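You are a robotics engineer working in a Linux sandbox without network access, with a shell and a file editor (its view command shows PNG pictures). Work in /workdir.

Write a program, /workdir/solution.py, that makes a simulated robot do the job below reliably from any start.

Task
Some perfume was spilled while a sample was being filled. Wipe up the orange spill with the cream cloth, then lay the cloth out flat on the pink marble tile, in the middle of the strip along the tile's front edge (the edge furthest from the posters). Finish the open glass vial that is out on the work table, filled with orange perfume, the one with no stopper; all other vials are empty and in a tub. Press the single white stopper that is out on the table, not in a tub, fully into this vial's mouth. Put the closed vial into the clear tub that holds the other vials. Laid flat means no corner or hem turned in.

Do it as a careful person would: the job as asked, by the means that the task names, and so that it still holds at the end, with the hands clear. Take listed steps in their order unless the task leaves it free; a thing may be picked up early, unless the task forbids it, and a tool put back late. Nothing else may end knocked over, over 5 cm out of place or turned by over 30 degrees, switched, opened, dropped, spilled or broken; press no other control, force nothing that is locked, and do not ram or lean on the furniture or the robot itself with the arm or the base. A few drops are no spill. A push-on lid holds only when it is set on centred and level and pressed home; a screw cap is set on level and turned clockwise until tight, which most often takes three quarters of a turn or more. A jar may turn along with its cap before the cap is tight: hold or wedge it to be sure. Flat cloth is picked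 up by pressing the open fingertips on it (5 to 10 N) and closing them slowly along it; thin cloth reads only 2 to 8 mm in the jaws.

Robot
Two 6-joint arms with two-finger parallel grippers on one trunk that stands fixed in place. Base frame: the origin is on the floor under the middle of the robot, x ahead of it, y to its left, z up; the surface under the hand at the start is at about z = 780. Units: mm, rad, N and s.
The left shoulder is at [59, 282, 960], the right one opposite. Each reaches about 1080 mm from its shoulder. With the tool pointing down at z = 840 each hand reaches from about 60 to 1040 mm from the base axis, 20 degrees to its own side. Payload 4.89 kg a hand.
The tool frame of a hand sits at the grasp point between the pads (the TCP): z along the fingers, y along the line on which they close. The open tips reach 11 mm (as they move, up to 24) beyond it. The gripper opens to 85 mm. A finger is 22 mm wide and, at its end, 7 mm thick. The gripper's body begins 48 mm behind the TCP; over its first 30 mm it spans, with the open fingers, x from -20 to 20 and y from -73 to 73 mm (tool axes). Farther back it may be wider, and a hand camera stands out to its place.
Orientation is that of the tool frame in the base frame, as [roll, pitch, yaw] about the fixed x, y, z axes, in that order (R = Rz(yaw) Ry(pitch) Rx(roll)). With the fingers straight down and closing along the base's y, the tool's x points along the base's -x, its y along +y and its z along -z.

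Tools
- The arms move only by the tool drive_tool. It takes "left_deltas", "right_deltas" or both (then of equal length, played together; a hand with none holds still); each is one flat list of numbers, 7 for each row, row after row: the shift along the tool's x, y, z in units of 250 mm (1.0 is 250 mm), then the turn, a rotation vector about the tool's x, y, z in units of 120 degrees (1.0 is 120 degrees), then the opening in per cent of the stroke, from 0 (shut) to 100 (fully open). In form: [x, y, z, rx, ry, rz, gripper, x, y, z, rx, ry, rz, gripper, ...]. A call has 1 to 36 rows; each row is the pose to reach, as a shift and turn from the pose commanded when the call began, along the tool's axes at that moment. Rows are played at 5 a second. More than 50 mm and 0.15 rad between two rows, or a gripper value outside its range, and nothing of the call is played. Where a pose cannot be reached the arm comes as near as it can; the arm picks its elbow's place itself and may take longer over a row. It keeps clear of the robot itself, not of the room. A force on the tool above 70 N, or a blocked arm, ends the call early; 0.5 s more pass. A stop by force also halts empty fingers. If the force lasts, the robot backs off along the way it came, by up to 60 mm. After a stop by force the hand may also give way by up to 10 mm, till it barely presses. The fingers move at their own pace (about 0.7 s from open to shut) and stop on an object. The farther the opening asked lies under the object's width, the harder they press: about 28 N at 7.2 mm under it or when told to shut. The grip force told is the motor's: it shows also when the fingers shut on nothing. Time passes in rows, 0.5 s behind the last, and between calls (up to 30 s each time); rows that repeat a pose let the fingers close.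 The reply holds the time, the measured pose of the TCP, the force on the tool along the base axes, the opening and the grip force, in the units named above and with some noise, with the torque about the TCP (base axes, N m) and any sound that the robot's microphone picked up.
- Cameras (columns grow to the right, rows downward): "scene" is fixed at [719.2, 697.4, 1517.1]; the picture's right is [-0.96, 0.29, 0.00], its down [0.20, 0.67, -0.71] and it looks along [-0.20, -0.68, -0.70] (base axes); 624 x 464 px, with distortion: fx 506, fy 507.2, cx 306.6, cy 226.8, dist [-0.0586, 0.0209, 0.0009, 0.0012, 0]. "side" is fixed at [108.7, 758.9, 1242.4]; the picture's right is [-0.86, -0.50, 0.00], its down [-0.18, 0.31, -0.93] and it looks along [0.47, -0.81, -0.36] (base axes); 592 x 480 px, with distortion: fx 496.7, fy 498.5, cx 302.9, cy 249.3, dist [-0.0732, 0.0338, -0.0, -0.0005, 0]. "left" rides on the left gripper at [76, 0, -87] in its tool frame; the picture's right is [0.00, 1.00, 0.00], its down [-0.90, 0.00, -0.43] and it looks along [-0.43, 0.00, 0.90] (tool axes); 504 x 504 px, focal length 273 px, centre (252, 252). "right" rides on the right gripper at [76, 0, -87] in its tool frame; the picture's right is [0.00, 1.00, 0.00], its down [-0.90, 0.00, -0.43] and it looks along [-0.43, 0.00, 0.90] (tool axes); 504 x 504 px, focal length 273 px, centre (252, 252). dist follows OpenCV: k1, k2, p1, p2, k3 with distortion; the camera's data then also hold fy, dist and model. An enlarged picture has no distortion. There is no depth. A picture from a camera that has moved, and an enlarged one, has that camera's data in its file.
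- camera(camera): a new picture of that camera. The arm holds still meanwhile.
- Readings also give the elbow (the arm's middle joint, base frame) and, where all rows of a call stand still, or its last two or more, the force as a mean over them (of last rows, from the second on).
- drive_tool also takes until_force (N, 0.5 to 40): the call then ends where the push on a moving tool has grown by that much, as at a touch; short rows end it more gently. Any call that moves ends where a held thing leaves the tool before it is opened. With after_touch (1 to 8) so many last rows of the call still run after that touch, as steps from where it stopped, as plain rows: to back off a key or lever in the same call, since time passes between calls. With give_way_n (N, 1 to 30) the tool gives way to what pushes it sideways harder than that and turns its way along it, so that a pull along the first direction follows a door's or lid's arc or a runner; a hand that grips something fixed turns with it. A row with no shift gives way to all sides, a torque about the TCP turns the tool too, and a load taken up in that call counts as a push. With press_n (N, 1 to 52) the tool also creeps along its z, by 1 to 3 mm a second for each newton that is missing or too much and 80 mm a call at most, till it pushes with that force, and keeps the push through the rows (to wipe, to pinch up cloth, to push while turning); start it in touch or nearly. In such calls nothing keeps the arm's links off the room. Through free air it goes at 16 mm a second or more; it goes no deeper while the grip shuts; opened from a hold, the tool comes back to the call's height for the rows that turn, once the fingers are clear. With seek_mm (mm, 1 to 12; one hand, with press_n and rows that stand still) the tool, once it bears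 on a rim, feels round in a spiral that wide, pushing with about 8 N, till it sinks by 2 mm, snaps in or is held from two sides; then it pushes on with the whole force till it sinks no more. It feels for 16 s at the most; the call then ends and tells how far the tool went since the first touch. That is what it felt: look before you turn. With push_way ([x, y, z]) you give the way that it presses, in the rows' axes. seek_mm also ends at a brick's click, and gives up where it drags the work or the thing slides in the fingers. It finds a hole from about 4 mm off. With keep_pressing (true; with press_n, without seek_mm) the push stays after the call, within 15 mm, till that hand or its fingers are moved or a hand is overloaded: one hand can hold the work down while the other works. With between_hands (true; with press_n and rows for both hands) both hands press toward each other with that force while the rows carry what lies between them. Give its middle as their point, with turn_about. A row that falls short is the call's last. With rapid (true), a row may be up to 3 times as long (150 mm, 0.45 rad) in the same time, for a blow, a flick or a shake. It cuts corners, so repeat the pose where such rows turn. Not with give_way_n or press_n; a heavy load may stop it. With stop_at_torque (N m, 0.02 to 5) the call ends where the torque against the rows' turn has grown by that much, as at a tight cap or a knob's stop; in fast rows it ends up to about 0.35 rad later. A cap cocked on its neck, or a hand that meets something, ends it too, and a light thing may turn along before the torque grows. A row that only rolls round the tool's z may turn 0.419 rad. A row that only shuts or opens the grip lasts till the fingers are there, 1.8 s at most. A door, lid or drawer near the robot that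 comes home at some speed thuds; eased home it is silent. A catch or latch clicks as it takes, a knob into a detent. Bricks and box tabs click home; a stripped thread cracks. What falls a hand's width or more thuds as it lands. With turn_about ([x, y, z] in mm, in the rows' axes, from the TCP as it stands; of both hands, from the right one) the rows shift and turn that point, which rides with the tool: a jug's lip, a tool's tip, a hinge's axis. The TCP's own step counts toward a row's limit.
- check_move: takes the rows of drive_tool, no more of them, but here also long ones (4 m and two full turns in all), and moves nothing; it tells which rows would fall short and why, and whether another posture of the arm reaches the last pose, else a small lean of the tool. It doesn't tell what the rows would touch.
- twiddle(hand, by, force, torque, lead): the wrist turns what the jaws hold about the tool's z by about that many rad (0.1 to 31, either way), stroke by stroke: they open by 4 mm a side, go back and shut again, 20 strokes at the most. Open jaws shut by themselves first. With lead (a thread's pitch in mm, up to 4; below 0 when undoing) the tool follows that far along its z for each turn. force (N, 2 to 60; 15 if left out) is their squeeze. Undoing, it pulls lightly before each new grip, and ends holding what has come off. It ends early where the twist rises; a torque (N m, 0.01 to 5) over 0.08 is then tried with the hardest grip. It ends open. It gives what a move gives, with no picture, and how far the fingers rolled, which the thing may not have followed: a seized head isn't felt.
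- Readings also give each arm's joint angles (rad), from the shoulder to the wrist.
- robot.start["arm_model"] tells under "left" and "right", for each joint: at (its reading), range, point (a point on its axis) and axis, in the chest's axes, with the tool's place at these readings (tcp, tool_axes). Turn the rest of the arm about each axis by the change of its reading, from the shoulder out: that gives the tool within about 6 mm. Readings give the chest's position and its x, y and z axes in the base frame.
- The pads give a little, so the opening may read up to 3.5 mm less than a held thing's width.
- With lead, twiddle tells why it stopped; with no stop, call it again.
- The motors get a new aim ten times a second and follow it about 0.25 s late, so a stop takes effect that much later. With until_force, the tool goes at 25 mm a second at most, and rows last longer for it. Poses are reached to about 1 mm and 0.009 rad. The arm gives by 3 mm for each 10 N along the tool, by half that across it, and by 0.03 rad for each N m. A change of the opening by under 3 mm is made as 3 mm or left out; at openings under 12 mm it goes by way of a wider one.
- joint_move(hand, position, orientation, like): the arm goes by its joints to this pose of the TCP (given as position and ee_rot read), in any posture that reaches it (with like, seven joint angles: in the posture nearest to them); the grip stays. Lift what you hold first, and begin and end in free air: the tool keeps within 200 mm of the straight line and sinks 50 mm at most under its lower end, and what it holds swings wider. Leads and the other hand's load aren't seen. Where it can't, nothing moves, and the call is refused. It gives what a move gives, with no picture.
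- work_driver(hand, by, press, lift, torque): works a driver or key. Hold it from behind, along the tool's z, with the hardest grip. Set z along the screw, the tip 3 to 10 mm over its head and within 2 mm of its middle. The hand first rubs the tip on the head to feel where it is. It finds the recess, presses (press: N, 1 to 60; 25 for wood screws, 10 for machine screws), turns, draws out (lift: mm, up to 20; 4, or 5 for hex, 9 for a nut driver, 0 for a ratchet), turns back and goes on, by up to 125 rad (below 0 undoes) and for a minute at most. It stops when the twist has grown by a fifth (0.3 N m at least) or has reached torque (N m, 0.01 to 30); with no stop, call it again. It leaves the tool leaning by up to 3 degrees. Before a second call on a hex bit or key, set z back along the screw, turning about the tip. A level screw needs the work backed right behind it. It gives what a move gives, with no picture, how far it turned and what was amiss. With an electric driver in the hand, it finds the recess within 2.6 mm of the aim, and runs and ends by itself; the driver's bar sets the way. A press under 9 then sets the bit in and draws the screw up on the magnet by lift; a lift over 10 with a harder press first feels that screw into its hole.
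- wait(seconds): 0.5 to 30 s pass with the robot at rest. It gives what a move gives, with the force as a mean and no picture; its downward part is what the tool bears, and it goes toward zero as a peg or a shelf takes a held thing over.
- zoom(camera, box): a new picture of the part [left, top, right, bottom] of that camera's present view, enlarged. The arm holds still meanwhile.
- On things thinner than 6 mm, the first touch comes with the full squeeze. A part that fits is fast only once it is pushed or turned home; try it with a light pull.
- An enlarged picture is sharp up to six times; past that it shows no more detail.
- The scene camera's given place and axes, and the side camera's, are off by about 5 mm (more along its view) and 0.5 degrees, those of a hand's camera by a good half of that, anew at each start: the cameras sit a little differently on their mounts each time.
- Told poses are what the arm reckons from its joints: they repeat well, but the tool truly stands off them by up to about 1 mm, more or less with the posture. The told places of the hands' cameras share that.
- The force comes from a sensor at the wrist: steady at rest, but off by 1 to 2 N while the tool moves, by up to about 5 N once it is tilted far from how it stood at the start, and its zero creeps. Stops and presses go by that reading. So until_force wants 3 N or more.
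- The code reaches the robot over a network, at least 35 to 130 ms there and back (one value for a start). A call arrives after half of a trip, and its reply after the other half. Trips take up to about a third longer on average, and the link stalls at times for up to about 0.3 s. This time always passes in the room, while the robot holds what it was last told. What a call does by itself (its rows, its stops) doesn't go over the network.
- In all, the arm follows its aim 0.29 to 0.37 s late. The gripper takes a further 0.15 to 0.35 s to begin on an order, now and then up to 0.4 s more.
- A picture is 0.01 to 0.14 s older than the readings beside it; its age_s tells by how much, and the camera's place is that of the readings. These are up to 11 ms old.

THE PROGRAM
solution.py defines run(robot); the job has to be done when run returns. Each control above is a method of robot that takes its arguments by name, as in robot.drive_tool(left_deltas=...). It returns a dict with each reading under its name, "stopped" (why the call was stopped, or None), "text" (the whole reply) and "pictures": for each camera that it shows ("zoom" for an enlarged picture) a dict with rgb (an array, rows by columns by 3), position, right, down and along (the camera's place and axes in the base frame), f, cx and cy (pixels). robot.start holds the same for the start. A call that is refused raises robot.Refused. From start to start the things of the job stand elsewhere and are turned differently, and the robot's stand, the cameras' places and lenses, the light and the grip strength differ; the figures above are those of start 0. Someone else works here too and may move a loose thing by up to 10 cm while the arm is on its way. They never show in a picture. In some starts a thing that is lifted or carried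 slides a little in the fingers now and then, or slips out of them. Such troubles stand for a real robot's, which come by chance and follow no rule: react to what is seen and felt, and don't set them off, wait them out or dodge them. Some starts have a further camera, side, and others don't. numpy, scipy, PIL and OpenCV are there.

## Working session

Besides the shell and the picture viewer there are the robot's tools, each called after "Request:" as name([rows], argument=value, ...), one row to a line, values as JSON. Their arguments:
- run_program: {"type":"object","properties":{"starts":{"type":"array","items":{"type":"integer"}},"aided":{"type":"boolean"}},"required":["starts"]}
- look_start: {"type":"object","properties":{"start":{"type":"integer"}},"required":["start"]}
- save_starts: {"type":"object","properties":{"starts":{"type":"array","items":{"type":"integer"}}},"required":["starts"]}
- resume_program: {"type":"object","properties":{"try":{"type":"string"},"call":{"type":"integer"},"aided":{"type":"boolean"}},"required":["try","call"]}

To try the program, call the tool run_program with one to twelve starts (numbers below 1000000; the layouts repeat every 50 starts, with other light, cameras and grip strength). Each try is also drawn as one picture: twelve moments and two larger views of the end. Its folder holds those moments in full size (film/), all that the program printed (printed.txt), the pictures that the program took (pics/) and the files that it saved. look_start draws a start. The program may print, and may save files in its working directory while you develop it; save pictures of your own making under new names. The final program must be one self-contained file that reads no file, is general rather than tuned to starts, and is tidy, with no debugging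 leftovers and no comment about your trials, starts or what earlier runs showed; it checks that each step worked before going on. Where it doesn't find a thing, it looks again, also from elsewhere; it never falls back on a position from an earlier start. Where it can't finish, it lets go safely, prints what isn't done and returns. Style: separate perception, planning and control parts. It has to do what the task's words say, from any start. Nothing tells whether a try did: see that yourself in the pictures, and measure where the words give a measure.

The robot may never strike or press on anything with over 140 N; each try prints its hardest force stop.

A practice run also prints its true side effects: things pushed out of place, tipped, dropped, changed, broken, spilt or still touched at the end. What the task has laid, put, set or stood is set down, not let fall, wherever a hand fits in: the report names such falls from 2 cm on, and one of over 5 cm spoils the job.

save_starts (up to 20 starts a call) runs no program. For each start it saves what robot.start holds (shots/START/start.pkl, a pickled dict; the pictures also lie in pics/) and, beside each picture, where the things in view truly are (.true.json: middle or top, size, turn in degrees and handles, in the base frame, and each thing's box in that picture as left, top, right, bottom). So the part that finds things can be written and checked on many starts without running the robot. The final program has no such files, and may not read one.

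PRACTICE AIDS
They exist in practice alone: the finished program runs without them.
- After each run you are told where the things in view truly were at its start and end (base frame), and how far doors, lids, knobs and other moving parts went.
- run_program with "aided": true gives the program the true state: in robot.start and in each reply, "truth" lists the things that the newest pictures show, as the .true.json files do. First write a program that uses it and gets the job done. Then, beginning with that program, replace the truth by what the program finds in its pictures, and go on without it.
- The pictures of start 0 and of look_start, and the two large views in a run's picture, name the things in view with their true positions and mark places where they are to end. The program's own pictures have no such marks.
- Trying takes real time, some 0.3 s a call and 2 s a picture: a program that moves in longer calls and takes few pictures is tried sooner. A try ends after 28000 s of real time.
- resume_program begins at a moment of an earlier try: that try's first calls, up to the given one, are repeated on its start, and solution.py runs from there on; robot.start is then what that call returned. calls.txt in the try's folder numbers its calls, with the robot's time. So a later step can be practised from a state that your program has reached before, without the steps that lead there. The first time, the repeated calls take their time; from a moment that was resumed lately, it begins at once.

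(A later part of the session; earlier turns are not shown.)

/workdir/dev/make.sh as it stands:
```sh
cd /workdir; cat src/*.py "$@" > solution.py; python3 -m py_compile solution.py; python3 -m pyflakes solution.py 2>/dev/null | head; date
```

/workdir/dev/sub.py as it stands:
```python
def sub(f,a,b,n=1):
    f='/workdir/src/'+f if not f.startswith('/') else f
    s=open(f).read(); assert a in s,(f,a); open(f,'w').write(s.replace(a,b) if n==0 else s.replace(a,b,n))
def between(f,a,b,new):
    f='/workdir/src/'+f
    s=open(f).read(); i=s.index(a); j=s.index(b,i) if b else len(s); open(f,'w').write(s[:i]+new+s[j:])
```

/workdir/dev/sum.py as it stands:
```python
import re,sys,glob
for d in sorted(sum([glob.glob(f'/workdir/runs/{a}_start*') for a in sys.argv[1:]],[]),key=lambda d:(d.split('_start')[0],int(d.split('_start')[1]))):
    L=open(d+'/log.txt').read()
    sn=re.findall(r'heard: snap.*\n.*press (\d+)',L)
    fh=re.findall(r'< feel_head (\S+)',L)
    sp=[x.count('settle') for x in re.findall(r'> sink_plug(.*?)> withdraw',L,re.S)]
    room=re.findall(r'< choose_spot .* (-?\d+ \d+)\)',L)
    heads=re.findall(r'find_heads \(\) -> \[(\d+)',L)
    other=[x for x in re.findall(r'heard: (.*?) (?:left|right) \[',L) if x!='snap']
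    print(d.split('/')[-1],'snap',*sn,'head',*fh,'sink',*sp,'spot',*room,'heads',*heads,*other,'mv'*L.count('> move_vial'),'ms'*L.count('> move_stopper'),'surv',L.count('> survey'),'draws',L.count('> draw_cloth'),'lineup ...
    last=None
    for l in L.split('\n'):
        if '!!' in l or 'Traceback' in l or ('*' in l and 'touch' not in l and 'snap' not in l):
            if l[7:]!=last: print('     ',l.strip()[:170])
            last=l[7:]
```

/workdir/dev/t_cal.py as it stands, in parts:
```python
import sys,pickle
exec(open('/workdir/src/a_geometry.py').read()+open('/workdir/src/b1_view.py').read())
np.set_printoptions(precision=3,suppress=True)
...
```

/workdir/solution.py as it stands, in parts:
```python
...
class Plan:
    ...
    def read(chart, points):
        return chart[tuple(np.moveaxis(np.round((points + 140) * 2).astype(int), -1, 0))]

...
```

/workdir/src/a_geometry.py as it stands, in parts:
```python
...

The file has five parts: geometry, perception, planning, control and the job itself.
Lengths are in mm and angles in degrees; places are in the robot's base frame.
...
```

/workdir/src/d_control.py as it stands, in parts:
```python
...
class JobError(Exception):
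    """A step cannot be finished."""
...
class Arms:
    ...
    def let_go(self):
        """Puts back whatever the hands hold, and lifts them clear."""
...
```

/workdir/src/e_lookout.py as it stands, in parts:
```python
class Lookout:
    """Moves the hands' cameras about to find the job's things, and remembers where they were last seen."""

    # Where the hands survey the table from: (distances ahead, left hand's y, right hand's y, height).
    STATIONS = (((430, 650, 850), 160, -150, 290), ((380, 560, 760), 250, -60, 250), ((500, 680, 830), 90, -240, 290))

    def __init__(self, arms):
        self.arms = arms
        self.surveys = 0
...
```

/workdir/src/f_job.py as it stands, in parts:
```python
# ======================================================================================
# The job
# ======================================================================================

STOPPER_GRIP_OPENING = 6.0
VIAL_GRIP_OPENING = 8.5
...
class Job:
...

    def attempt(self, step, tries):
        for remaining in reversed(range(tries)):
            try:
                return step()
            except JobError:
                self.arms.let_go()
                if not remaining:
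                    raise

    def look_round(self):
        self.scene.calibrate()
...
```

View /workdir/view/m.jpg

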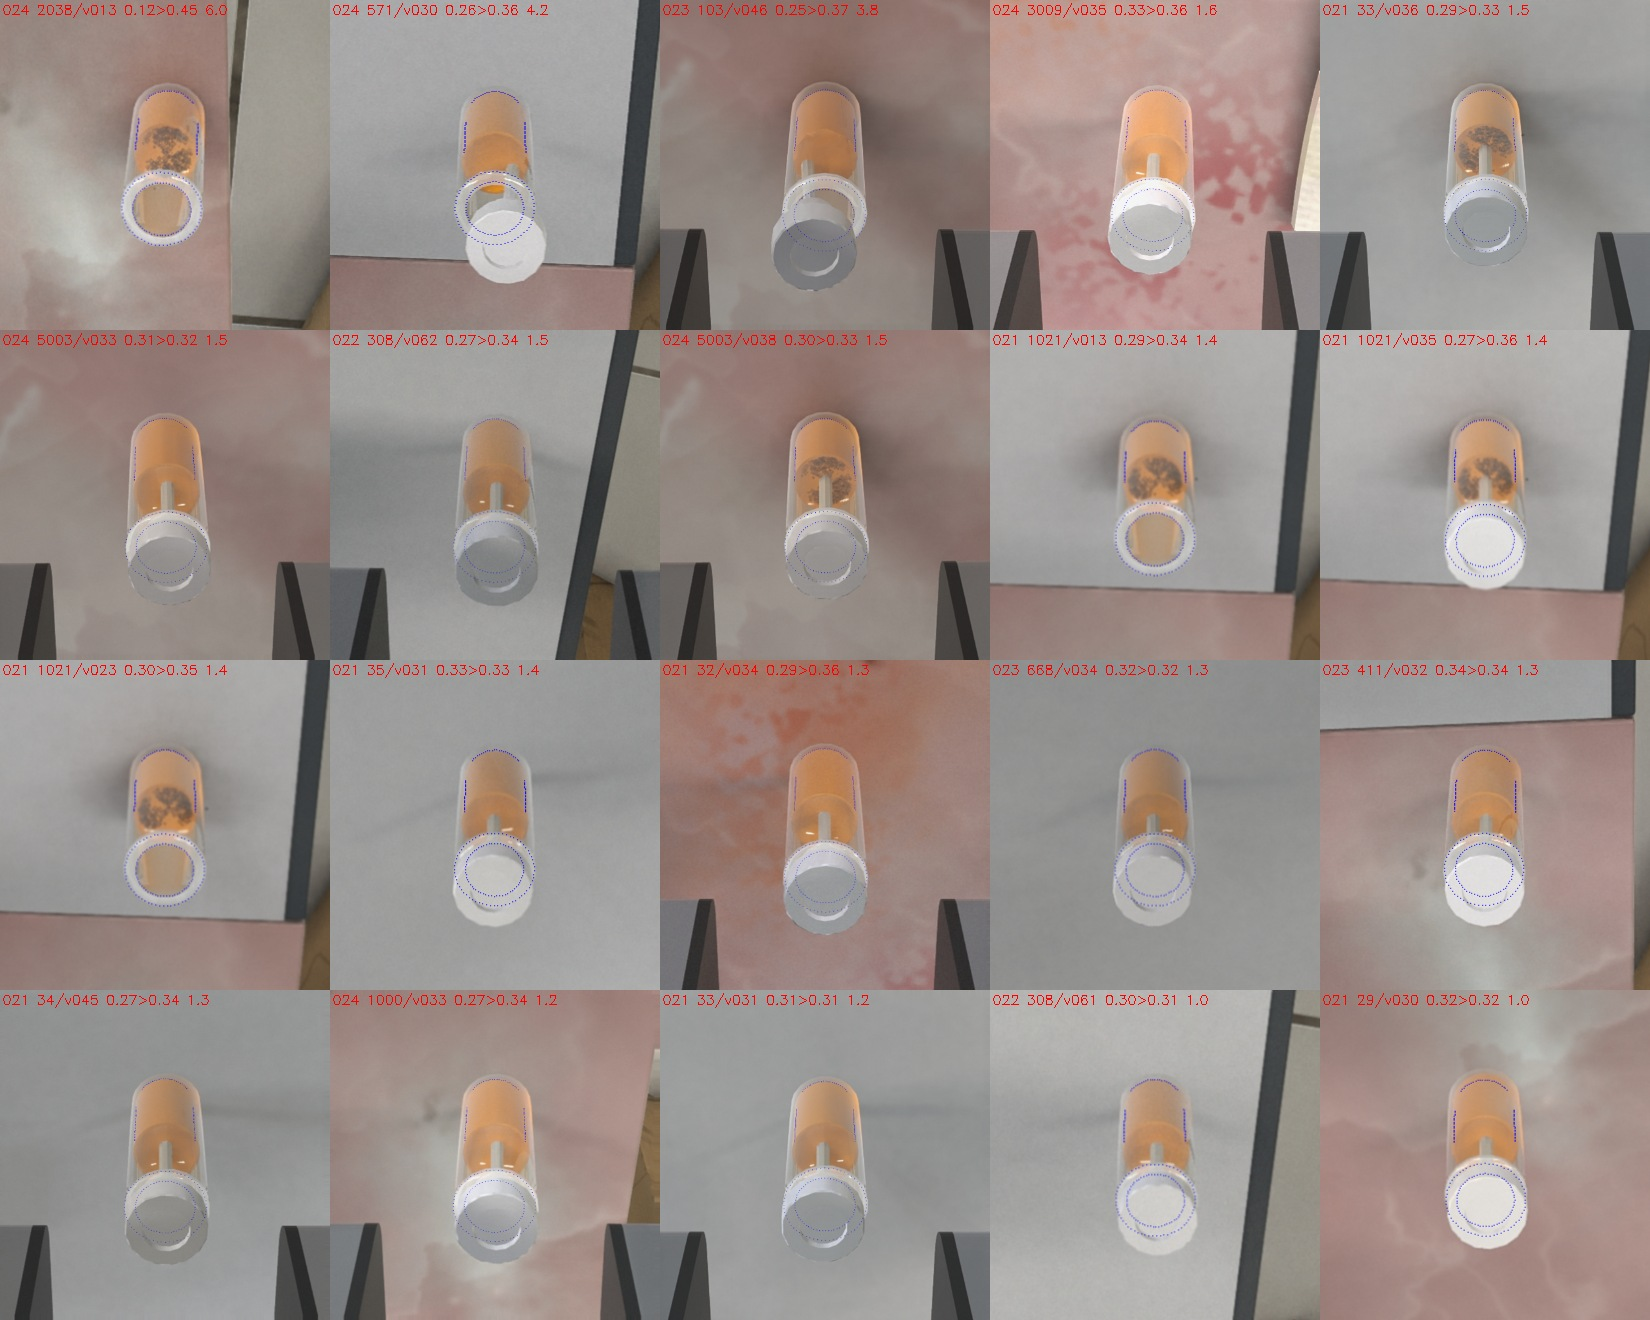

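```bash
cd /workdir
cat dev/fault.py | head -30; bash dev/make.sh dev/fault.py dev/log.py; awk 'length>120' src/*.py
```

```text
import os as _os
_START = int(_os.getcwd().split('_start')[1].split('/')[0]) if '_start' in _os.getcwd() else 0
_F = (_START // 50) % 20
_S = {'what': None, 'n': 0, 'done': False}
_g0 = Hand.grasp
def _g1(self, what, o):
    _g0(self, what, o); _S['what'] = what if (what == 'stopper' or _S.get('closed')) else 'open'; _S['n'] = 0
Hand.grasp = _g1
_ph = Job.press_home
def _ph1(self, *a):
    _ph(self, *a); _S['closed'] = True
Job.press_home = _ph1
# fault: (what, n-th move after the grasp, share of that move, knock)
_DROPS = {1: ('stopper', 1, 1.0, 0), 2: ('stopper', 2, 0.5, 0), 3: ('vial', 2, 0.5, 1), 4: ('vial', 3, 1.0, 0), 5: ('vial', 4, 1.0, 0),
          11: ('stopper', 3, 1.0, 0), 13: ('vial', 2, 0.6, 0), 14: ('open', 2, 0.5, 0)}
_m0 = Hand.move
def _m1(self, *poses, **k):
    if self.holding and not _S['done'] and _S['what']:
        _S['n'] += 1
        if _F in _DROPS and _DROPS[_F][:2] == (_S['what'], _S['n']):
            _S['done'] = True; share, knock = _DROPS[_F][2:]
            st = self.steps_through(poses, k.get('speed', 200)); st = st[:max(1, int(len(st) * share))]; o = self.opening
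            self.play([(s, o) for s in st])
            p = self.pose; note('!! INJECT drop', p)
            self.play([(p, 20)] * 5)
            if knock:
                q = p.raised(-7); y = p.axes[:, 1]
                self.play([(q, 20), (q.shifted(10 * y), 20), (q.shifted(22 * y), 20), (q.shifted(22 * y).raised(10), 20)] + [(p.raised(8), 20)] * 2)
            else:
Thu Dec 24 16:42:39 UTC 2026
```

Request:
run_program(starts=[137,1087,7002,7004,8005,8007,9010,9011,10021,11022,12023,13038])

```text
start 137: the program ran to its end; ended at 369 s after 234 calls; force stops 0; side effects: none; picture: runs/025_start137/film.png
truly, at the start (base frame, mm): cleaning cloth middle [854.0, 15.0, 784.0], its own corners [[801.0, 91.0, 785.0], [773.0, -26.0, 783.0], [906.0, -60.0, 784.0], [933.0, 54.0, 786.0]], 98% lying open; pink tile front edge top [730.0, 0.0, 780.0], turned -90.0 degrees; glass vial middle [404.0, 136.0, 798.0], turned 91.0 degrees; vial tub top [977.0, 223.0, 782.0], turned 162.0 degrees; vial stopper middle [610.0, -99.0, 783.0], turned 54.0 degrees; vial stopper middle [844.0, -221.0, 794.0], turned -130.0 degrees; vial stopper middle [845.0, -214.0, 785.0], turned -127.0 degrees; vial stopper middle [844.0, -216.0, 789.0], turned -145.0 degrees; vial stopper middle [845.0, -225.0, 788.0], turned -4.0 degrees; vial stopper middle [856.0, -256.0, 788.0], turned -111.0 degrees; vial stopper middle [850.0, -212.0, 788.0], turned -173.0 degrees; vial stopper middle [855.0, -231.0, 787.0], turned -123.0 degrees; vial stopper middle [853.0, -250.0, 785.0], turned -36.0 degrees; vial stopper middle [868.0, -262.0, 789.0], turned -92.0 degrees; vial stopper middle [865.0, -239.0, 798.0], turned -152.0 degrees; vial stopper middle [863.0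, -212.0, 788.0], turned -118.0 degrees
truly, at the end (base frame, mm): cleaning cloth middle [728.0, 0.0, 782.0], its own corners [[655.0, 62.0, 784.0], [660.0, -61.0, 783.0], [797.0, -60.0, 784.0], [793.0, 61.0, 787.0]], 100% lying open; pink tile front edge top [730.0, 0.0, 780.0], turned -90.0 degrees; glass vial middle [974.0, 280.0, 800.0], turned 59.0 degrees; vial tub top [977.0, 223.0, 782.0], turned 162.0 degrees

start 1087: the program ran to its end; ended at 370 s after 232 calls; force stops 0; side effects: none; picture: runs/025_start1087/film.png
truly, at the start (base frame, mm): cleaning cloth middle [854.0, 15.0, 784.0], its own corners [[801.0, 91.0, 785.0], [773.0, -26.0, 783.0], [906.0, -60.0, 784.0], [933.0, 54.0, 786.0]], 98% lying open; pink tile front edge top [730.0, 0.0, 780.0], turned -90.0 degrees; glass vial middle [404.0, 136.0, 798.0], turned 91.0 degrees; vial tub top [977.0, 223.0, 782.0], turned 162.0 degrees; vial stopper middle [610.0, -99.0, 783.0], turned 54.0 degrees; vial stopper middle [844.0, -221.0, 794.0], turned -130.0 degrees; vial stopper middle [845.0, -214.0, 785.0], turned -127.0 degrees; vial stopper middle [844.0, -216.0, 789.0], turned -145.0 degrees; vial stopper middle [850.0, -212.0, 788.0], turned -173.0 degrees; vial stopper middle [845.0, -225.0, 788.0], turned -4.0 degrees; vial stopper middle [863.0, -212.0, 788.0], turned -118.0 degrees; vial stopper middle [856.0, -256.0, 788.0], turned -111.0 degrees; vial stopper middle [865.0, -239.0, 798.0], turned -152.0 degrees; vial stopper middle [855.0, -204.0, 794.0], turned -103.0 degrees; vial stopper middle [852.0, -220.0, 791.0], turned -58.0 degrees; vial stopper middle [853.0, -250.0, 785.0], turned -36.0 degrees
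truly, at the end (base frame, mm): cleaning cloth middle [729.0, 0.0, 782.0], its own corners [[658.0, 64.0, 784.0], [659.0, -59.0, 783.0], [797.0, -62.0, 784.0], [796.0, 59.0, 787.0]], 100% lying open; pink tile front edge top [730.0, 0.0, 780.0], turned -90.0 degrees; glass vial middle [975.0, 280.0, 800.0], turned 59.0 degrees; vial tub top [977.0, 223.0, 782.0], turned 162.0 degrees

start 7002: the program ran to its end; ended at 265 s after 167 calls; force stops 0; side effects: none; picture: runs/025_start7002/film.png
truly, at the start (base frame, mm): cleaning cloth middle [804.0, 15.0, 784.0], its own corners [[751.0, 91.0, 785.0], [723.0, -26.0, 783.0], [856.0, -60.0, 784.0], [883.0, 54.0, 786.0]], 98% lying open; pink tile front edge top [680.0, 0.0, 780.0], turned -90.0 degrees; glass vial middle [736.0, 244.0, 798.0], turned 3.0 degrees; vial tub top [859.0, 226.0, 782.0], turned 149.0 degrees; vial stopper middle [831.0, 253.0, 804.0], turned 166.0 degrees; vial stopper middle [800.0, 189.0, 804.0], turned 156.0 degrees; vial stopper middle [560.0, -99.0, 783.0], turned 54.0 degrees; vial stopper middle [820.0, 211.0, 804.0], turned -93.0 degrees; glass vial middle [831.0, 253.0, 800.0], turned 166.0 degrees; glass vial middle [800.0, 189.0, 800.0], turned 156.0 degrees; vial stopper middle [845.0, 232.0, 804.0], turned 129.0 degrees; vial stopper middle [862.0, 297.0, 804.0], turned 28.0 degrees; vial stopper middle [829.0, 194.0, 804.0], turned -130.0 degrees; vial stopper middle [840.0, 213.0, 804.0], turned 18.0 degrees; glass vial middle [820.0, 211.0, 800.0], turned -93.0 degrees; glass vial middle [845.0, 232.0, 800.0], turned 129.0 degrees
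truly, at the end (base frame, mm): cleaning cloth middle [678.0, -1.0, 782.0], its own corners [[607.0, 61.0, 785.0], [610.0, -61.0, 783.0], [747.0, -62.0, 784.0], [745.0, 59.0, 787.0]], 100% lying open; pink tile front edge top [680.0, 0.0, 780.0], turned -90.0 degrees; glass vial middle [869.0, 282.0, 800.0], turned -63.0 degrees; vial tub top [859.0, 226.0, 782.0], turned 149.0 degrees

start 7004: the program ran to its end; ended at 296 s after 177 calls; force stops 0; side effects: none; picture: runs/025_start7004/film.png
truly, at the start (base frame, mm): cleaning cloth middle [754.0, 65.0, 784.0], its own corners [[701.0, 141.0, 785.0], [673.0, 24.0, 783.0], [806.0, -10.0, 784.0], [833.0, 104.0, 786.0]], 98% lying open; pink tile front edge top [630.0, 50.0, 780.0], turned -90.0 degrees; glass vial middle [332.0, 69.0, 798.0], turned -36.0 degrees; vial tub top [754.0, 270.0, 782.0], turned -110.0 degrees; vial stopper middle [510.0, -49.0, 783.0], turned 54.0 degrees; vial stopper middle [699.0, 304.0, 804.0], turned 166.0 degrees; vial stopper middle [722.0, 321.0, 804.0], turned 92.0 degrees; vial stopper middle [747.0, 310.0, 804.0], turned 18.0 degrees; vial stopper middle [712.0, 278.0, 804.0], turned 55.0 degrees; glass vial middle [699.0, 304.0, 800.0], turned 166.0 degrees; glass vial middle [722.0, 321.0, 800.0], turned 92.0 degrees; vial stopper middle [684.0, 259.0, 804.0], turned 129.0 degrees; vial stopper middle [744.0, -171.0, 794.0], turned -130.0 degrees; vial stopper middle [745.0, -164.0, 785.0], turned -127.0 degrees; vial stopper middle [744.0, -166.0, 789.0], turned -145.0 degrees; vial stopper middle [765.0, 304.0, 804.0], turned -56.0 degrees
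truly, at the end (base frame, mm): cleaning cloth middle [628.0, 50.0, 782.0], its own corners [[557.0, 113.0, 784.0], [559.0, -9.0, 783.0], [696.0, -11.0, 784.0], [695.0, 109.0, 787.0]], 100% lying open; pink tile front edge top [630.0, 50.0, 780.0], turned -90.0 degrees; glass vial middle [697.0, 268.0, 800.0], turned 39.0 degrees; vial tub top [754.0, 270.0, 782.0], turned -110.0 degrees

start 8005: the program ran to its end; ended at 252 s after 158 calls; force stops 0; side effects: none; picture: runs/025_start8005/film.png
truly, at the start (base frame, mm): cleaning cloth middle [804.0, -35.0, 784.0], its own corners [[751.0, 41.0, 785.0], [723.0, -76.0, 783.0], [856.0, -110.0, 784.0], [883.0, 4.0, 786.0]], 98% lying open; pink tile front edge top [680.0, -50.0, 780.0], turned -90.0 degrees; glass vial middle [514.0, 165.0, 798.0], turned -4.0 degrees; vial tub top [755.0, 142.0, 782.0], turned 114.0 degrees; vial stopper middle [686.0, 145.0, 804.0], turned 121.0 degrees; vial stopper middle [715.0, 152.0, 804.0], turned -128.0 degrees; vial stopper middle [747.0, 181.0, 804.0], turned 131.0 degrees; vial stopper middle [712.0, 132.0, 804.0], turned -165.0 degrees; vial stopper middle [732.0, 143.0, 804.0], turned -17.0 degrees; vial stopper middle [747.0, 155.0, 804.0], turned 94.0 degrees; glass vial middle [686.0, 145.0, 800.0], turned 121.0 degrees; glass vial middle [715.0, 152.0, 800.0], turned -128.0 degrees; vial stopper middle [703.0, 107.0, 804.0], turned 158.0 degrees; vial stopper middle [728.0, 122.0, 804.0], turned -54.0 degrees; glass vial middle [747.0, 181.0, 800.0], turned 131.0 degrees; vial stopper middle [749.0, 132.0, 804.0], turned 57.0 degrees
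truly, at the end (base frame, mm): cleaning cloth middle [677.0, -50.0, 782.0], its own corners [[607.0, 12.0, 785.0], [609.0, -110.0, 783.0], [746.0, -111.0, 784.0], [744.0, 9.0, 787.0]], 100% lying open; pink tile front edge top [680.0, -50.0, 780.0], turned -90.0 degrees; glass vial middle [795.0, 183.0, 800.0], turned 93.0 degrees; vial tub top [755.0, 142.0, 782.0], turned 114.0 degrees

start 8007: the program ran to its end; ended at 281 s after 175 calls; force stops 0; side effects: none; picture: runs/025_start8007/film.png
truly, at the start (base frame, mm): cleaning cloth middle [804.0, 65.0, 784.0], its own corners [[751.0, 141.0, 785.0], [723.0, 24.0, 783.0], [856.0, -10.0, 784.0], [883.0, 104.0, 786.0]], 98% lying open; pink tile front edge top [680.0, 50.0, 780.0], turned -90.0 degrees; glass vial middle [585.0, 214.0, 798.0], turned -67.0 degrees; vial tub top [806.0, 278.0, 782.0], turned -82.0 degrees; vial stopper middle [754.0, 308.0, 804.0], turned 120.0 degrees; vial stopper middle [742.0, 283.0, 804.0], turned -166.0 degrees; vial stopper middle [781.0, 310.0, 804.0], turned 46.0 degrees; vial stopper middle [765.0, 265.0, 804.0], turned 83.0 degrees; glass vial middle [754.0, 308.0, 800.0], turned 120.0 degrees; glass vial middle [742.0, 283.0, 800.0], turned -166.0 degrees; vial stopper middle [799.0, 314.0, 804.0], turned -28.0 degrees; vial stopper middle [749.0, 235.0, 804.0], turned 157.0 degrees; vial stopper middle [792.0, 282.0, 804.0], turned 9.0 degrees; glass vial middle [781.0, 310.0, 800.0], turned 46.0 degrees; glass vial middle [765.0, 265.0, 800.0], turned 83.0 degrees; vial stopper middle [823.0, 316.0, 804.0], turned -176.0 degrees
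truly, at the end (base frame, mm): cleaning cloth middle [677.0, 51.0, 782.0], its own corners [[606.0, 114.0, 785.0], [609.0, -9.0, 783.0], [746.0, -9.0, 784.0], [743.0, 111.0, 787.0]], 100% lying open; pink tile front edge top [680.0, 50.0, 780.0], turned -90.0 degrees; glass vial middle [757.0, 250.0, 800.0], turned -13.0 degrees; vial tub top [806.0, 278.0, 782.0], turned -82.0 degrees

start 9010: the program ran to its end; ended at 287 s after 188 calls; force stops 0; side effects: none; picture: runs/025_start9010/film.png
truly, at the start (base frame, mm): cleaning cloth middle [754.0, -35.0, 784.0], its own corners [[701.0, 41.0, 785.0], [673.0, -76.0, 783.0], [806.0, -110.0, 784.0], [833.0, 4.0, 786.0]], 98% lying open; pink tile front edge top [630.0, -50.0, 780.0], turned -90.0 degrees; glass vial middle [579.0, -65.0, 798.0], turned -115.0 degrees; vial tub top [677.0, 169.0, 782.0], turned -20.0 degrees; vial stopper middle [637.0, 161.0, 804.0], turned 108.0 degrees; vial stopper middle [642.0, 179.0, 804.0], turned 34.0 degrees; vial stopper middle [627.0, 136.0, 804.0], turned -178.0 degrees; vial stopper middle [668.0, 159.0, 804.0], turned 71.0 degrees; vial stopper middle [651.0, 201.0, 804.0], turned -114.0 degrees; vial stopper middle [674.0, 180.0, 804.0], turned -77.0 degrees; vial stopper middle [643.0, 114.0, 804.0], turned -104.0 degrees; vial stopper middle [670.0, 127.0, 804.0], turned 145.0 degrees; vial stopper middle [658.0, 221.0, 804.0], turned 135.0 degrees; vial stopper middle [681.0, 202.0, 804.0], turned 172.0 degrees; vial stopper middle [692.0, 165.0, 804.0], turned -40.0 degrees; vial stopper middle [693.0, 185.0, 804.0], turned -151.0 degrees
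truly, at the end (base frame, mm): cleaning cloth middle [627.0, -50.0, 782.0], its own corners [[556.0, 12.0, 785.0], [559.0, -110.0, 783.0], [696.0, -110.0, 784.0], [693.0, 10.0, 787.0]], 100% lying open; pink tile front edge top [630.0, -50.0, 780.0], turned -90.0 degrees; glass vial middle [680.0, 112.0, 800.0], turned -132.0 degrees; vial tub top [677.0, 169.0, 782.0], turned -20.0 degrees

start 9011: the program ran to its end; ended at 269 s after 173 calls; force stops 0; side effects: none; picture: runs/025_start9011/film.png
truly, at the start (base frame, mm): cleaning cloth middle [854.0, -35.0, 784.0], its own corners [[801.0, 41.0, 785.0], [773.0, -76.0, 783.0], [906.0, -110.0, 784.0], [933.0, 4.0, 786.0]], 98% lying open; pink tile front edge top [730.0, -50.0, 780.0], turned -90.0 degrees; glass vial middle [659.0, 225.0, 798.0], turned -21.0 degrees; vial tub top [785.0, 180.0, 782.0], turned 80.0 degrees; vial stopper middle [729.0, 221.0, 804.0], turned 87.0 degrees; vial stopper middle [722.0, 180.0, 804.0], turned 124.0 degrees; vial stopper middle [744.0, 196.0, 804.0], turned 161.0 degrees; vial stopper middle [757.0, 210.0, 804.0], turned -162.0 degrees; glass vial middle [729.0, 221.0, 800.0], turned 87.0 degrees; vial stopper middle [752.0, 178.0, 804.0], turned -88.0 degrees; vial stopper middle [737.0, 152.0, 804.0], turned -125.0 degrees; glass vial middle [722.0, 180.0, 800.0], turned 124.0 degrees; vial stopper middle [766.0, 193.0, 804.0], turned -51.0 degrees; glass vial middle [744.0, 196.0, 800.0], turned 161.0 degrees; vial stopper middle [758.0, 149.0, 804.0], turned -14.0 degrees; glass vial middle [757.0, 210.0, 800.0], turned -162.0 degrees
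truly, at the end (base frame, mm): cleaning cloth middle [728.0, -52.0, 782.0], its own corners [[656.0, 11.0, 785.0], [659.0, -112.0, 783.0], [797.0, -112.0, 784.0], [794.0, 8.0, 787.0]], 100% lying open; pink tile front edge top [730.0, -50.0, 780.0], turned -90.0 degrees; glass vial middle [840.0, 191.0, 800.0], turned 29.0 degrees; vial tub top [785.0, 180.0, 782.0], turned 80.0 degrees

start 10021: the program ran to its end; ended at 270 s after 185 calls; force stops 0; side effects: none; picture: runs/025_start10021/film.png
truly, at the start (base frame, mm): cleaning cloth middle [854.0, 65.0, 784.0], its own corners [[801.0, 141.0, 785.0], [773.0, 24.0, 783.0], [906.0, -10.0, 784.0], [933.0, 104.0, 786.0]], 98% lying open; pink tile front edge top [730.0, 50.0, 780.0], turned -90.0 degrees; glass vial middle [623.0, 324.0, 798.0], turned -27.0 degrees; vial tub top [938.0, 288.0, 782.0], turned 68.0 degrees; vial stopper middle [610.0, -49.0, 783.0], turned 54.0 degrees; vial stopper middle [844.0, -171.0, 794.0], turned -130.0 degrees; vial stopper middle [844.0, -166.0, 789.0], turned -145.0 degrees; vial stopper middle [845.0, -164.0, 785.0], turned -127.0 degrees; vial stopper middle [845.0, -175.0, 788.0], turned -4.0 degrees; vial stopper middle [856.0, -206.0, 788.0], turned -111.0 degrees; vial stopper middle [865.0, -189.0, 798.0], turned -152.0 degrees; vial stopper middle [855.0, -181.0, 787.0], turned -123.0 degrees; vial stopper middle [853.0, -200.0, 785.0], turned -36.0 degrees; vial stopper middle [868.0, -212.0, 789.0], turned -92.0 degrees; vial stopper middle [850.0, -162.0, 788.0], turned -173.0 degrees; vial stopper middle [865.0, -223.0, 785.0], turned -85.0 degrees
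truly, at the end (base frame, mm): cleaning cloth middle [728.0, 50.0, 782.0], its own corners [[657.0, 114.0, 785.0], [659.0, -9.0, 783.0], [796.0, -11.0, 784.0], [795.0, 109.0, 787.0]], 100% lying open; pink tile front edge top [730.0, 50.0, 780.0], turned -90.0 degrees; glass vial middle [994.0, 287.0, 800.0], turned 4.0 degrees; vial tub top [938.0, 288.0, 782.0], turned 68.0 degrees

start 11022: the program ran to its end; ended at 334 s after 199 calls; force stops 0; side effects: none; picture: runs/025_start11022/film.png
truly, at the start (base frame, mm): cleaning cloth middle [804.0, 15.0, 784.0], its own corners [[751.0, 91.0, 785.0], [723.0, -26.0, 783.0], [856.0, -60.0, 784.0], [883.0, 54.0, 786.0]], 98% lying open; pink tile front edge top [680.0, 0.0, 780.0], turned -90.0 degrees; glass vial middle [625.0, 31.0, 798.0], turned -2.0 degrees; vial tub top [861.0, 220.0, 782.0], turned 38.0 degrees; vial stopper middle [560.0, -99.0, 783.0], turned 54.0 degrees; vial stopper middle [794.0, -221.0, 794.0], turned -130.0 degrees; vial stopper middle [794.0, -216.0, 789.0], turned -145.0 degrees; vial stopper middle [795.0, -214.0, 785.0], turned -127.0 degrees; vial stopper middle [795.0, -225.0, 788.0], turned -4.0 degrees; vial stopper middle [806.0, -256.0, 788.0], turned -111.0 degrees; vial stopper middle [815.0, -239.0, 798.0], turned -152.0 degrees; vial stopper middle [805.0, -231.0, 787.0], turned -123.0 degrees; vial stopper middle [818.0, -262.0, 789.0], turned -92.0 degrees; vial stopper middle [800.0, -212.0, 788.0], turned -173.0 degrees; vial stopper middle [803.0, -250.0, 785.0], turned -36.0 degrees; vial stopper middle [815.0, -273.0, 785.0], turned -85.0 degrees
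truly, at the end (base frame, mm): cleaning cloth middle [676.0, -1.0, 782.0], its own corners [[606.0, 63.0, 784.0], [608.0, -60.0, 782.0], [745.0, -62.0, 784.0], [743.0, 58.0, 787.0]], 100% lying open; pink tile front edge top [680.0, 0.0, 780.0], turned -90.0 degrees; glass vial middle [911.0, 191.0, 800.0], turned 14.0 degrees; vial tub top [861.0, 220.0, 782.0], turned 38.0 degrees

start 12023: the program ran to its end; ended at 313 s after 195 calls; force stops 0; side effects: none; picture: runs/025_start12023/film.png
truly, at the start (base frame, mm): cleaning cloth middle [804.0, 15.0, 784.0], its own corners [[751.0, 91.0, 785.0], [723.0, -26.0, 783.0], [856.0, -60.0, 784.0], [883.0, 54.0, 786.0]], 98% lying open; pink tile front edge top [680.0, 0.0, 780.0], turned -90.0 degrees; glass vial middle [700.0, 45.0, 798.0], turned 45.0 degrees; vial tub top [729.0, 212.0, 782.0], turned -62.0 degrees; vial stopper middle [670.0, 222.0, 804.0], turned 140.0 degrees; vial stopper middle [667.0, 194.0, 804.0], turned -146.0 degrees; vial stopper middle [560.0, -99.0, 783.0], turned 54.0 degrees; vial stopper middle [694.0, 233.0, 804.0], turned 66.0 degrees; vial stopper middle [695.0, 186.0, 804.0], turned 103.0 degrees; glass vial middle [670.0, 222.0, 800.0], turned 140.0 degrees; vial stopper middle [711.0, 243.0, 804.0], turned -8.0 degrees; glass vial middle [667.0, 194.0, 800.0], turned -146.0 degrees; vial stopper middle [691.0, 152.0, 804.0], turned 177.0 degrees; vial stopper middle [715.0, 211.0, 804.0], turned 29.0 degrees; glass vial middle [694.0, 233.0, 800.0], turned 66.0 degrees; vial stopper middle [732.0, 253.0, 804.0], turned -156.0 degrees
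truly, at the end (base frame, mm): cleaning cloth middle [678.0, 0.0, 782.0], its own corners [[607.0, 62.0, 785.0], [610.0, -60.0, 783.0], [747.0, -61.0, 784.0], [744.0, 59.0, 787.0]], 100% lying open; pink tile front edge top [680.0, 0.0, 780.0], turned -90.0 degrees; glass vial middle [692.0, 169.0, 800.0], turned 144.0 degrees; vial tub top [729.0, 212.0, 782.0], turned -62.0 degrees

start 13038: the program ran to its end; ended at 250 s after 164 calls; force stops 0; side effects: none; picture: runs/025_start13038/film.png
truly, at the start (base frame, mm): cleaning cloth middle [804.0, -35.0, 784.0], its own corners [[751.0, 41.0, 785.0], [723.0, -76.0, 783.0], [856.0, -110.0, 784.0], [883.0, 4.0, 786.0]], 98% lying open; pink tile front edge top [680.0, -50.0, 780.0], turned -90.0 degrees; glass vial middle [628.0, 240.0, 798.0], turned -142.0 degrees; vial tub top [864.0, 161.0, 782.0], turned -166.0 degrees; vial stopper middle [815.0, 213.0, 804.0], turned 74.0 degrees; vial stopper middle [560.0, -149.0, 783.0], turned 54.0 degrees; vial stopper middle [824.0, 160.0, 804.0], turned -149.0 degrees; glass vial middle [815.0, 213.0, 800.0], turned 74.0 degrees; vial stopper middle [847.0, 200.0, 804.0], turned -1.0 degrees; glass vial middle [824.0, 160.0, 800.0], turned -149.0 degrees; vial stopper middle [849.0, 155.0, 804.0], turned 174.0 degrees; vial stopper middle [861.0, 225.0, 804.0], turned 110.0 degrees; vial stopper middle [848.0, 123.0, 804.0], turned -48.0 degrees; glass vial middle [847.0, 200.0, 800.0], turned -1.0 degrees; vial stopper middle [866.0, 175.0, 804.0], turned -75.0 degrees; vial stopper middle [859.0, 139.0, 804.0], turned 63.0 degrees
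truly, at the end (base frame, mm): cleaning cloth middle [678.0, -51.0, 782.0], its own corners [[606.0, 11.0, 785.0], [609.0, -111.0, 783.0], [747.0, -112.0, 784.0], [744.0, 9.0, 787.0]], 100% lying open; pink tile front edge top [680.0, -50.0, 780.0], turned -90.0 degrees; glass vial middle [830.0, 206.0, 800.0], turned -159.0 degrees; vial tub top [864.0, 161.0, 782.0], turned -166.0 degrees
```

```bash
cd /workdir; python3 dev/sum.py 025; cat runs/025_*/printed.txt
```

```text
025_start137 snap 18 head 0.96 sink 1 spot -55 8 heads 18   surv 2 draws 2 lineups 2 ['42.47']
      167.7 !! INJECT drop T([535.9 -13.7 899.5])
      178.1 !! line_up what the right hand held slipped out
025_start1087 snap 18 head 0.36 sink 1 spot -55 8 heads 18   surv 2 draws 2 lineups 1 ['44.03']
      168.9 !! INJECT drop T([ 633.4 -107.8  834.7])
      174.5 !! set_stopper what the right hand held slipped out
025_start7002 snap 18 head 0.66 sink 1 spot -70 0 heads 18   surv 1 draws 2 lineups 1 ['27.96']
025_start7004 snap 18 head 0.36 sink 1 spot 35 0 heads 18   surv 1 draws 2 lineups 1 ['27.87']
025_start8005 snap 18 head 0.36 sink 1 spot 80 0 heads 18   surv 1 draws 2 lineups 1 ['27.67']
025_start8007 snap 18 head 0.66 sink 1 spot 60 0 heads 18   surv 1 draws 2 lineups 1 ['29.21']
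025_start9010 snap 18 head 0.76 sink 1 spot -55 0 heads 18 mv  surv 1 draws 2 lineups 1 ['30.07']
025_start9011 snap 18 head 0.56 sink 1 spot 45 0 heads 18   surv 1 draws 2 lineups 1 ['28.99']
025_start10021 snap 18 head 0.16 sink 1 spot 35 16 heads 18   surv 1 draws 2 lineups 1 ['29.05']
025_start11022 snap 18 head -0.04 sink 1 spot 0 0 heads 18 mv  surv 1 draws 2 lineups 1 ['30.91']
025_start12023 snap 18 head 0.86 sink 1 spot 80 0 heads 18 mv  surv 1 draws 2 lineups 1 ['30.98']
025_start13038 snap 18 head 0.46 sink 1 spot -20 0 heads 18   surv 1 draws 2 lineups 1 ['27.64']
```

View /workdir/runs/025_start12023/film.png

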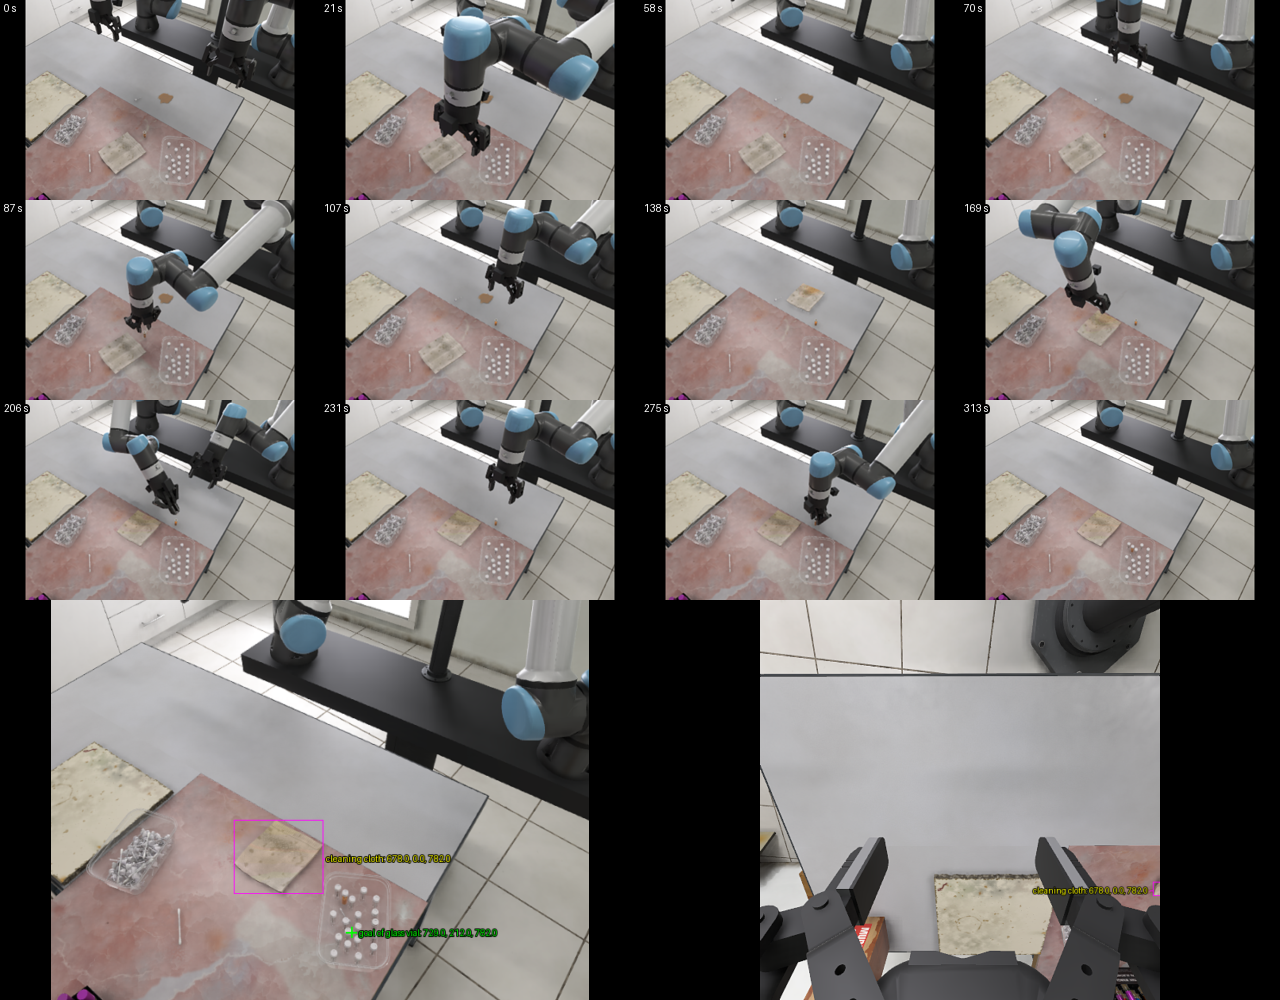

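```bash
cd /workdir; bash dev/make.sh; python3 - <<'EOF'
import ast,re
s=open('/workdir/solution.py').read(); t=ast.parse(s)
names=[]
for n in ast.walk(t):
    if isinstance(n,(ast.FunctionDef,ast.ClassDef)): names.append(n.name)
for n in t.body:
    if isinstance(n,ast.Assign): names+= [x.id for x in n.targets if isinstance(x,ast.Name)]
for n in ast.walk(t):
    if isinstance(n,ast.Attribute) and isinstance(n.ctx,ast.Store): names.append(n.attr)
for n in sorted(set(names)):
    if len(re.findall(r'\b'+n+r'\b',s))<2: print('unused',n)
L=s.split('\n')
for n in t.body:
    if isinstance(n,(ast.FunctionDef,ast.ClassDef)):
        i=min([n.lineno]+[d.lineno for d in n.decorator_list])-1
        if not(L[i-1]=='' and (L[i-2]=='' or L[i-2].startswith('# ==')) and L[i-3]!=''): print('spacing',n.name,L[i-3:i])
print([ (i+1,l) for i,l in enumerate(L) if '#' in l and '====' not in l])
print(len(L), re.findall(r'open\(|print\(.*',s), s.endswith(')\n'), '\n\n\n\n' in s)
EOF
python3 -m pycodestyle --max-line-length=120 solution.py 2>&1 | head
```

```text
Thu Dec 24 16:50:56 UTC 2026
unused __iter__
[(18, '# Geometry'), (48, "# The stopper's outline: (start, end, radius at start, radius at end), from the top of its head."), (61, "# The tub's three bright rim lines: (half width, half length, corner radius, height)."), (224, '# Perception'), (897, '# Planning'), (908, '# The corner of the pads that goes down beside a lying stopper, and the part of the pads that holds a vial.'), (1143, '# Control'), (1387, "    # Where the hands survey the table from: (distances ahead, left hand's y, right hand's y, height)."), (1564, '# The job'), (1604, '    # Gripping, and making room'), (1702, '    # The cloth'), (1776, '    # The stopper'), (1917, '            # The plug rests on the rim. Rim and head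 are equally wide, so a grip round both of them centres it.'), (1923, '    # The tub')]
2018 ['open(', 'open(', 'print(f"Nothing is done: {error}.")', 'print(f"Not done: {name} ({error}).")', 'print("Not done: keep the vial closed (its stopper has come loose).")'] True False
python3.13: No module named pycodestyle
```

```bash
cd /workdir; cat > dev/ed1.py <<'EOF'
exec(open('dev/sub.py').read())
sub('a_geometry.py','The file has five parts: geometry, perception, planning, control and the job itself.','The file has six parts: geometry, perception, planning, control, looking round and the job itself.')
sub('e_lookout.py','class Lookout:','''# ======================================================================================
# Looking round
# ======================================================================================

class Lookout:''')
sub('f_job.py','''    def attempt(self, step, tries):
        for remaining in reversed(range(tries)):
            try:
                return step()
            except JobError:
                self.arms.let_go()
                if not remaining:
                    raise
''','''    def attempt(self, step, tries):
        """Tries a step until it works. A ValueError comes from a fit to a picture that shows nothing usable."""
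        for remaining in reversed(range(tries)):
            try:
                return step()
            except (JobError, ValueError) as error:
                self.arms.let_go()
                if not remaining:
                    raise JobError(error) from error
''')
EOF
python3 dev/ed1.py; bash dev/make.sh dev/log.py; awk 'length>120' src/*.py
```

```text
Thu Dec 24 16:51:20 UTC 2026
```

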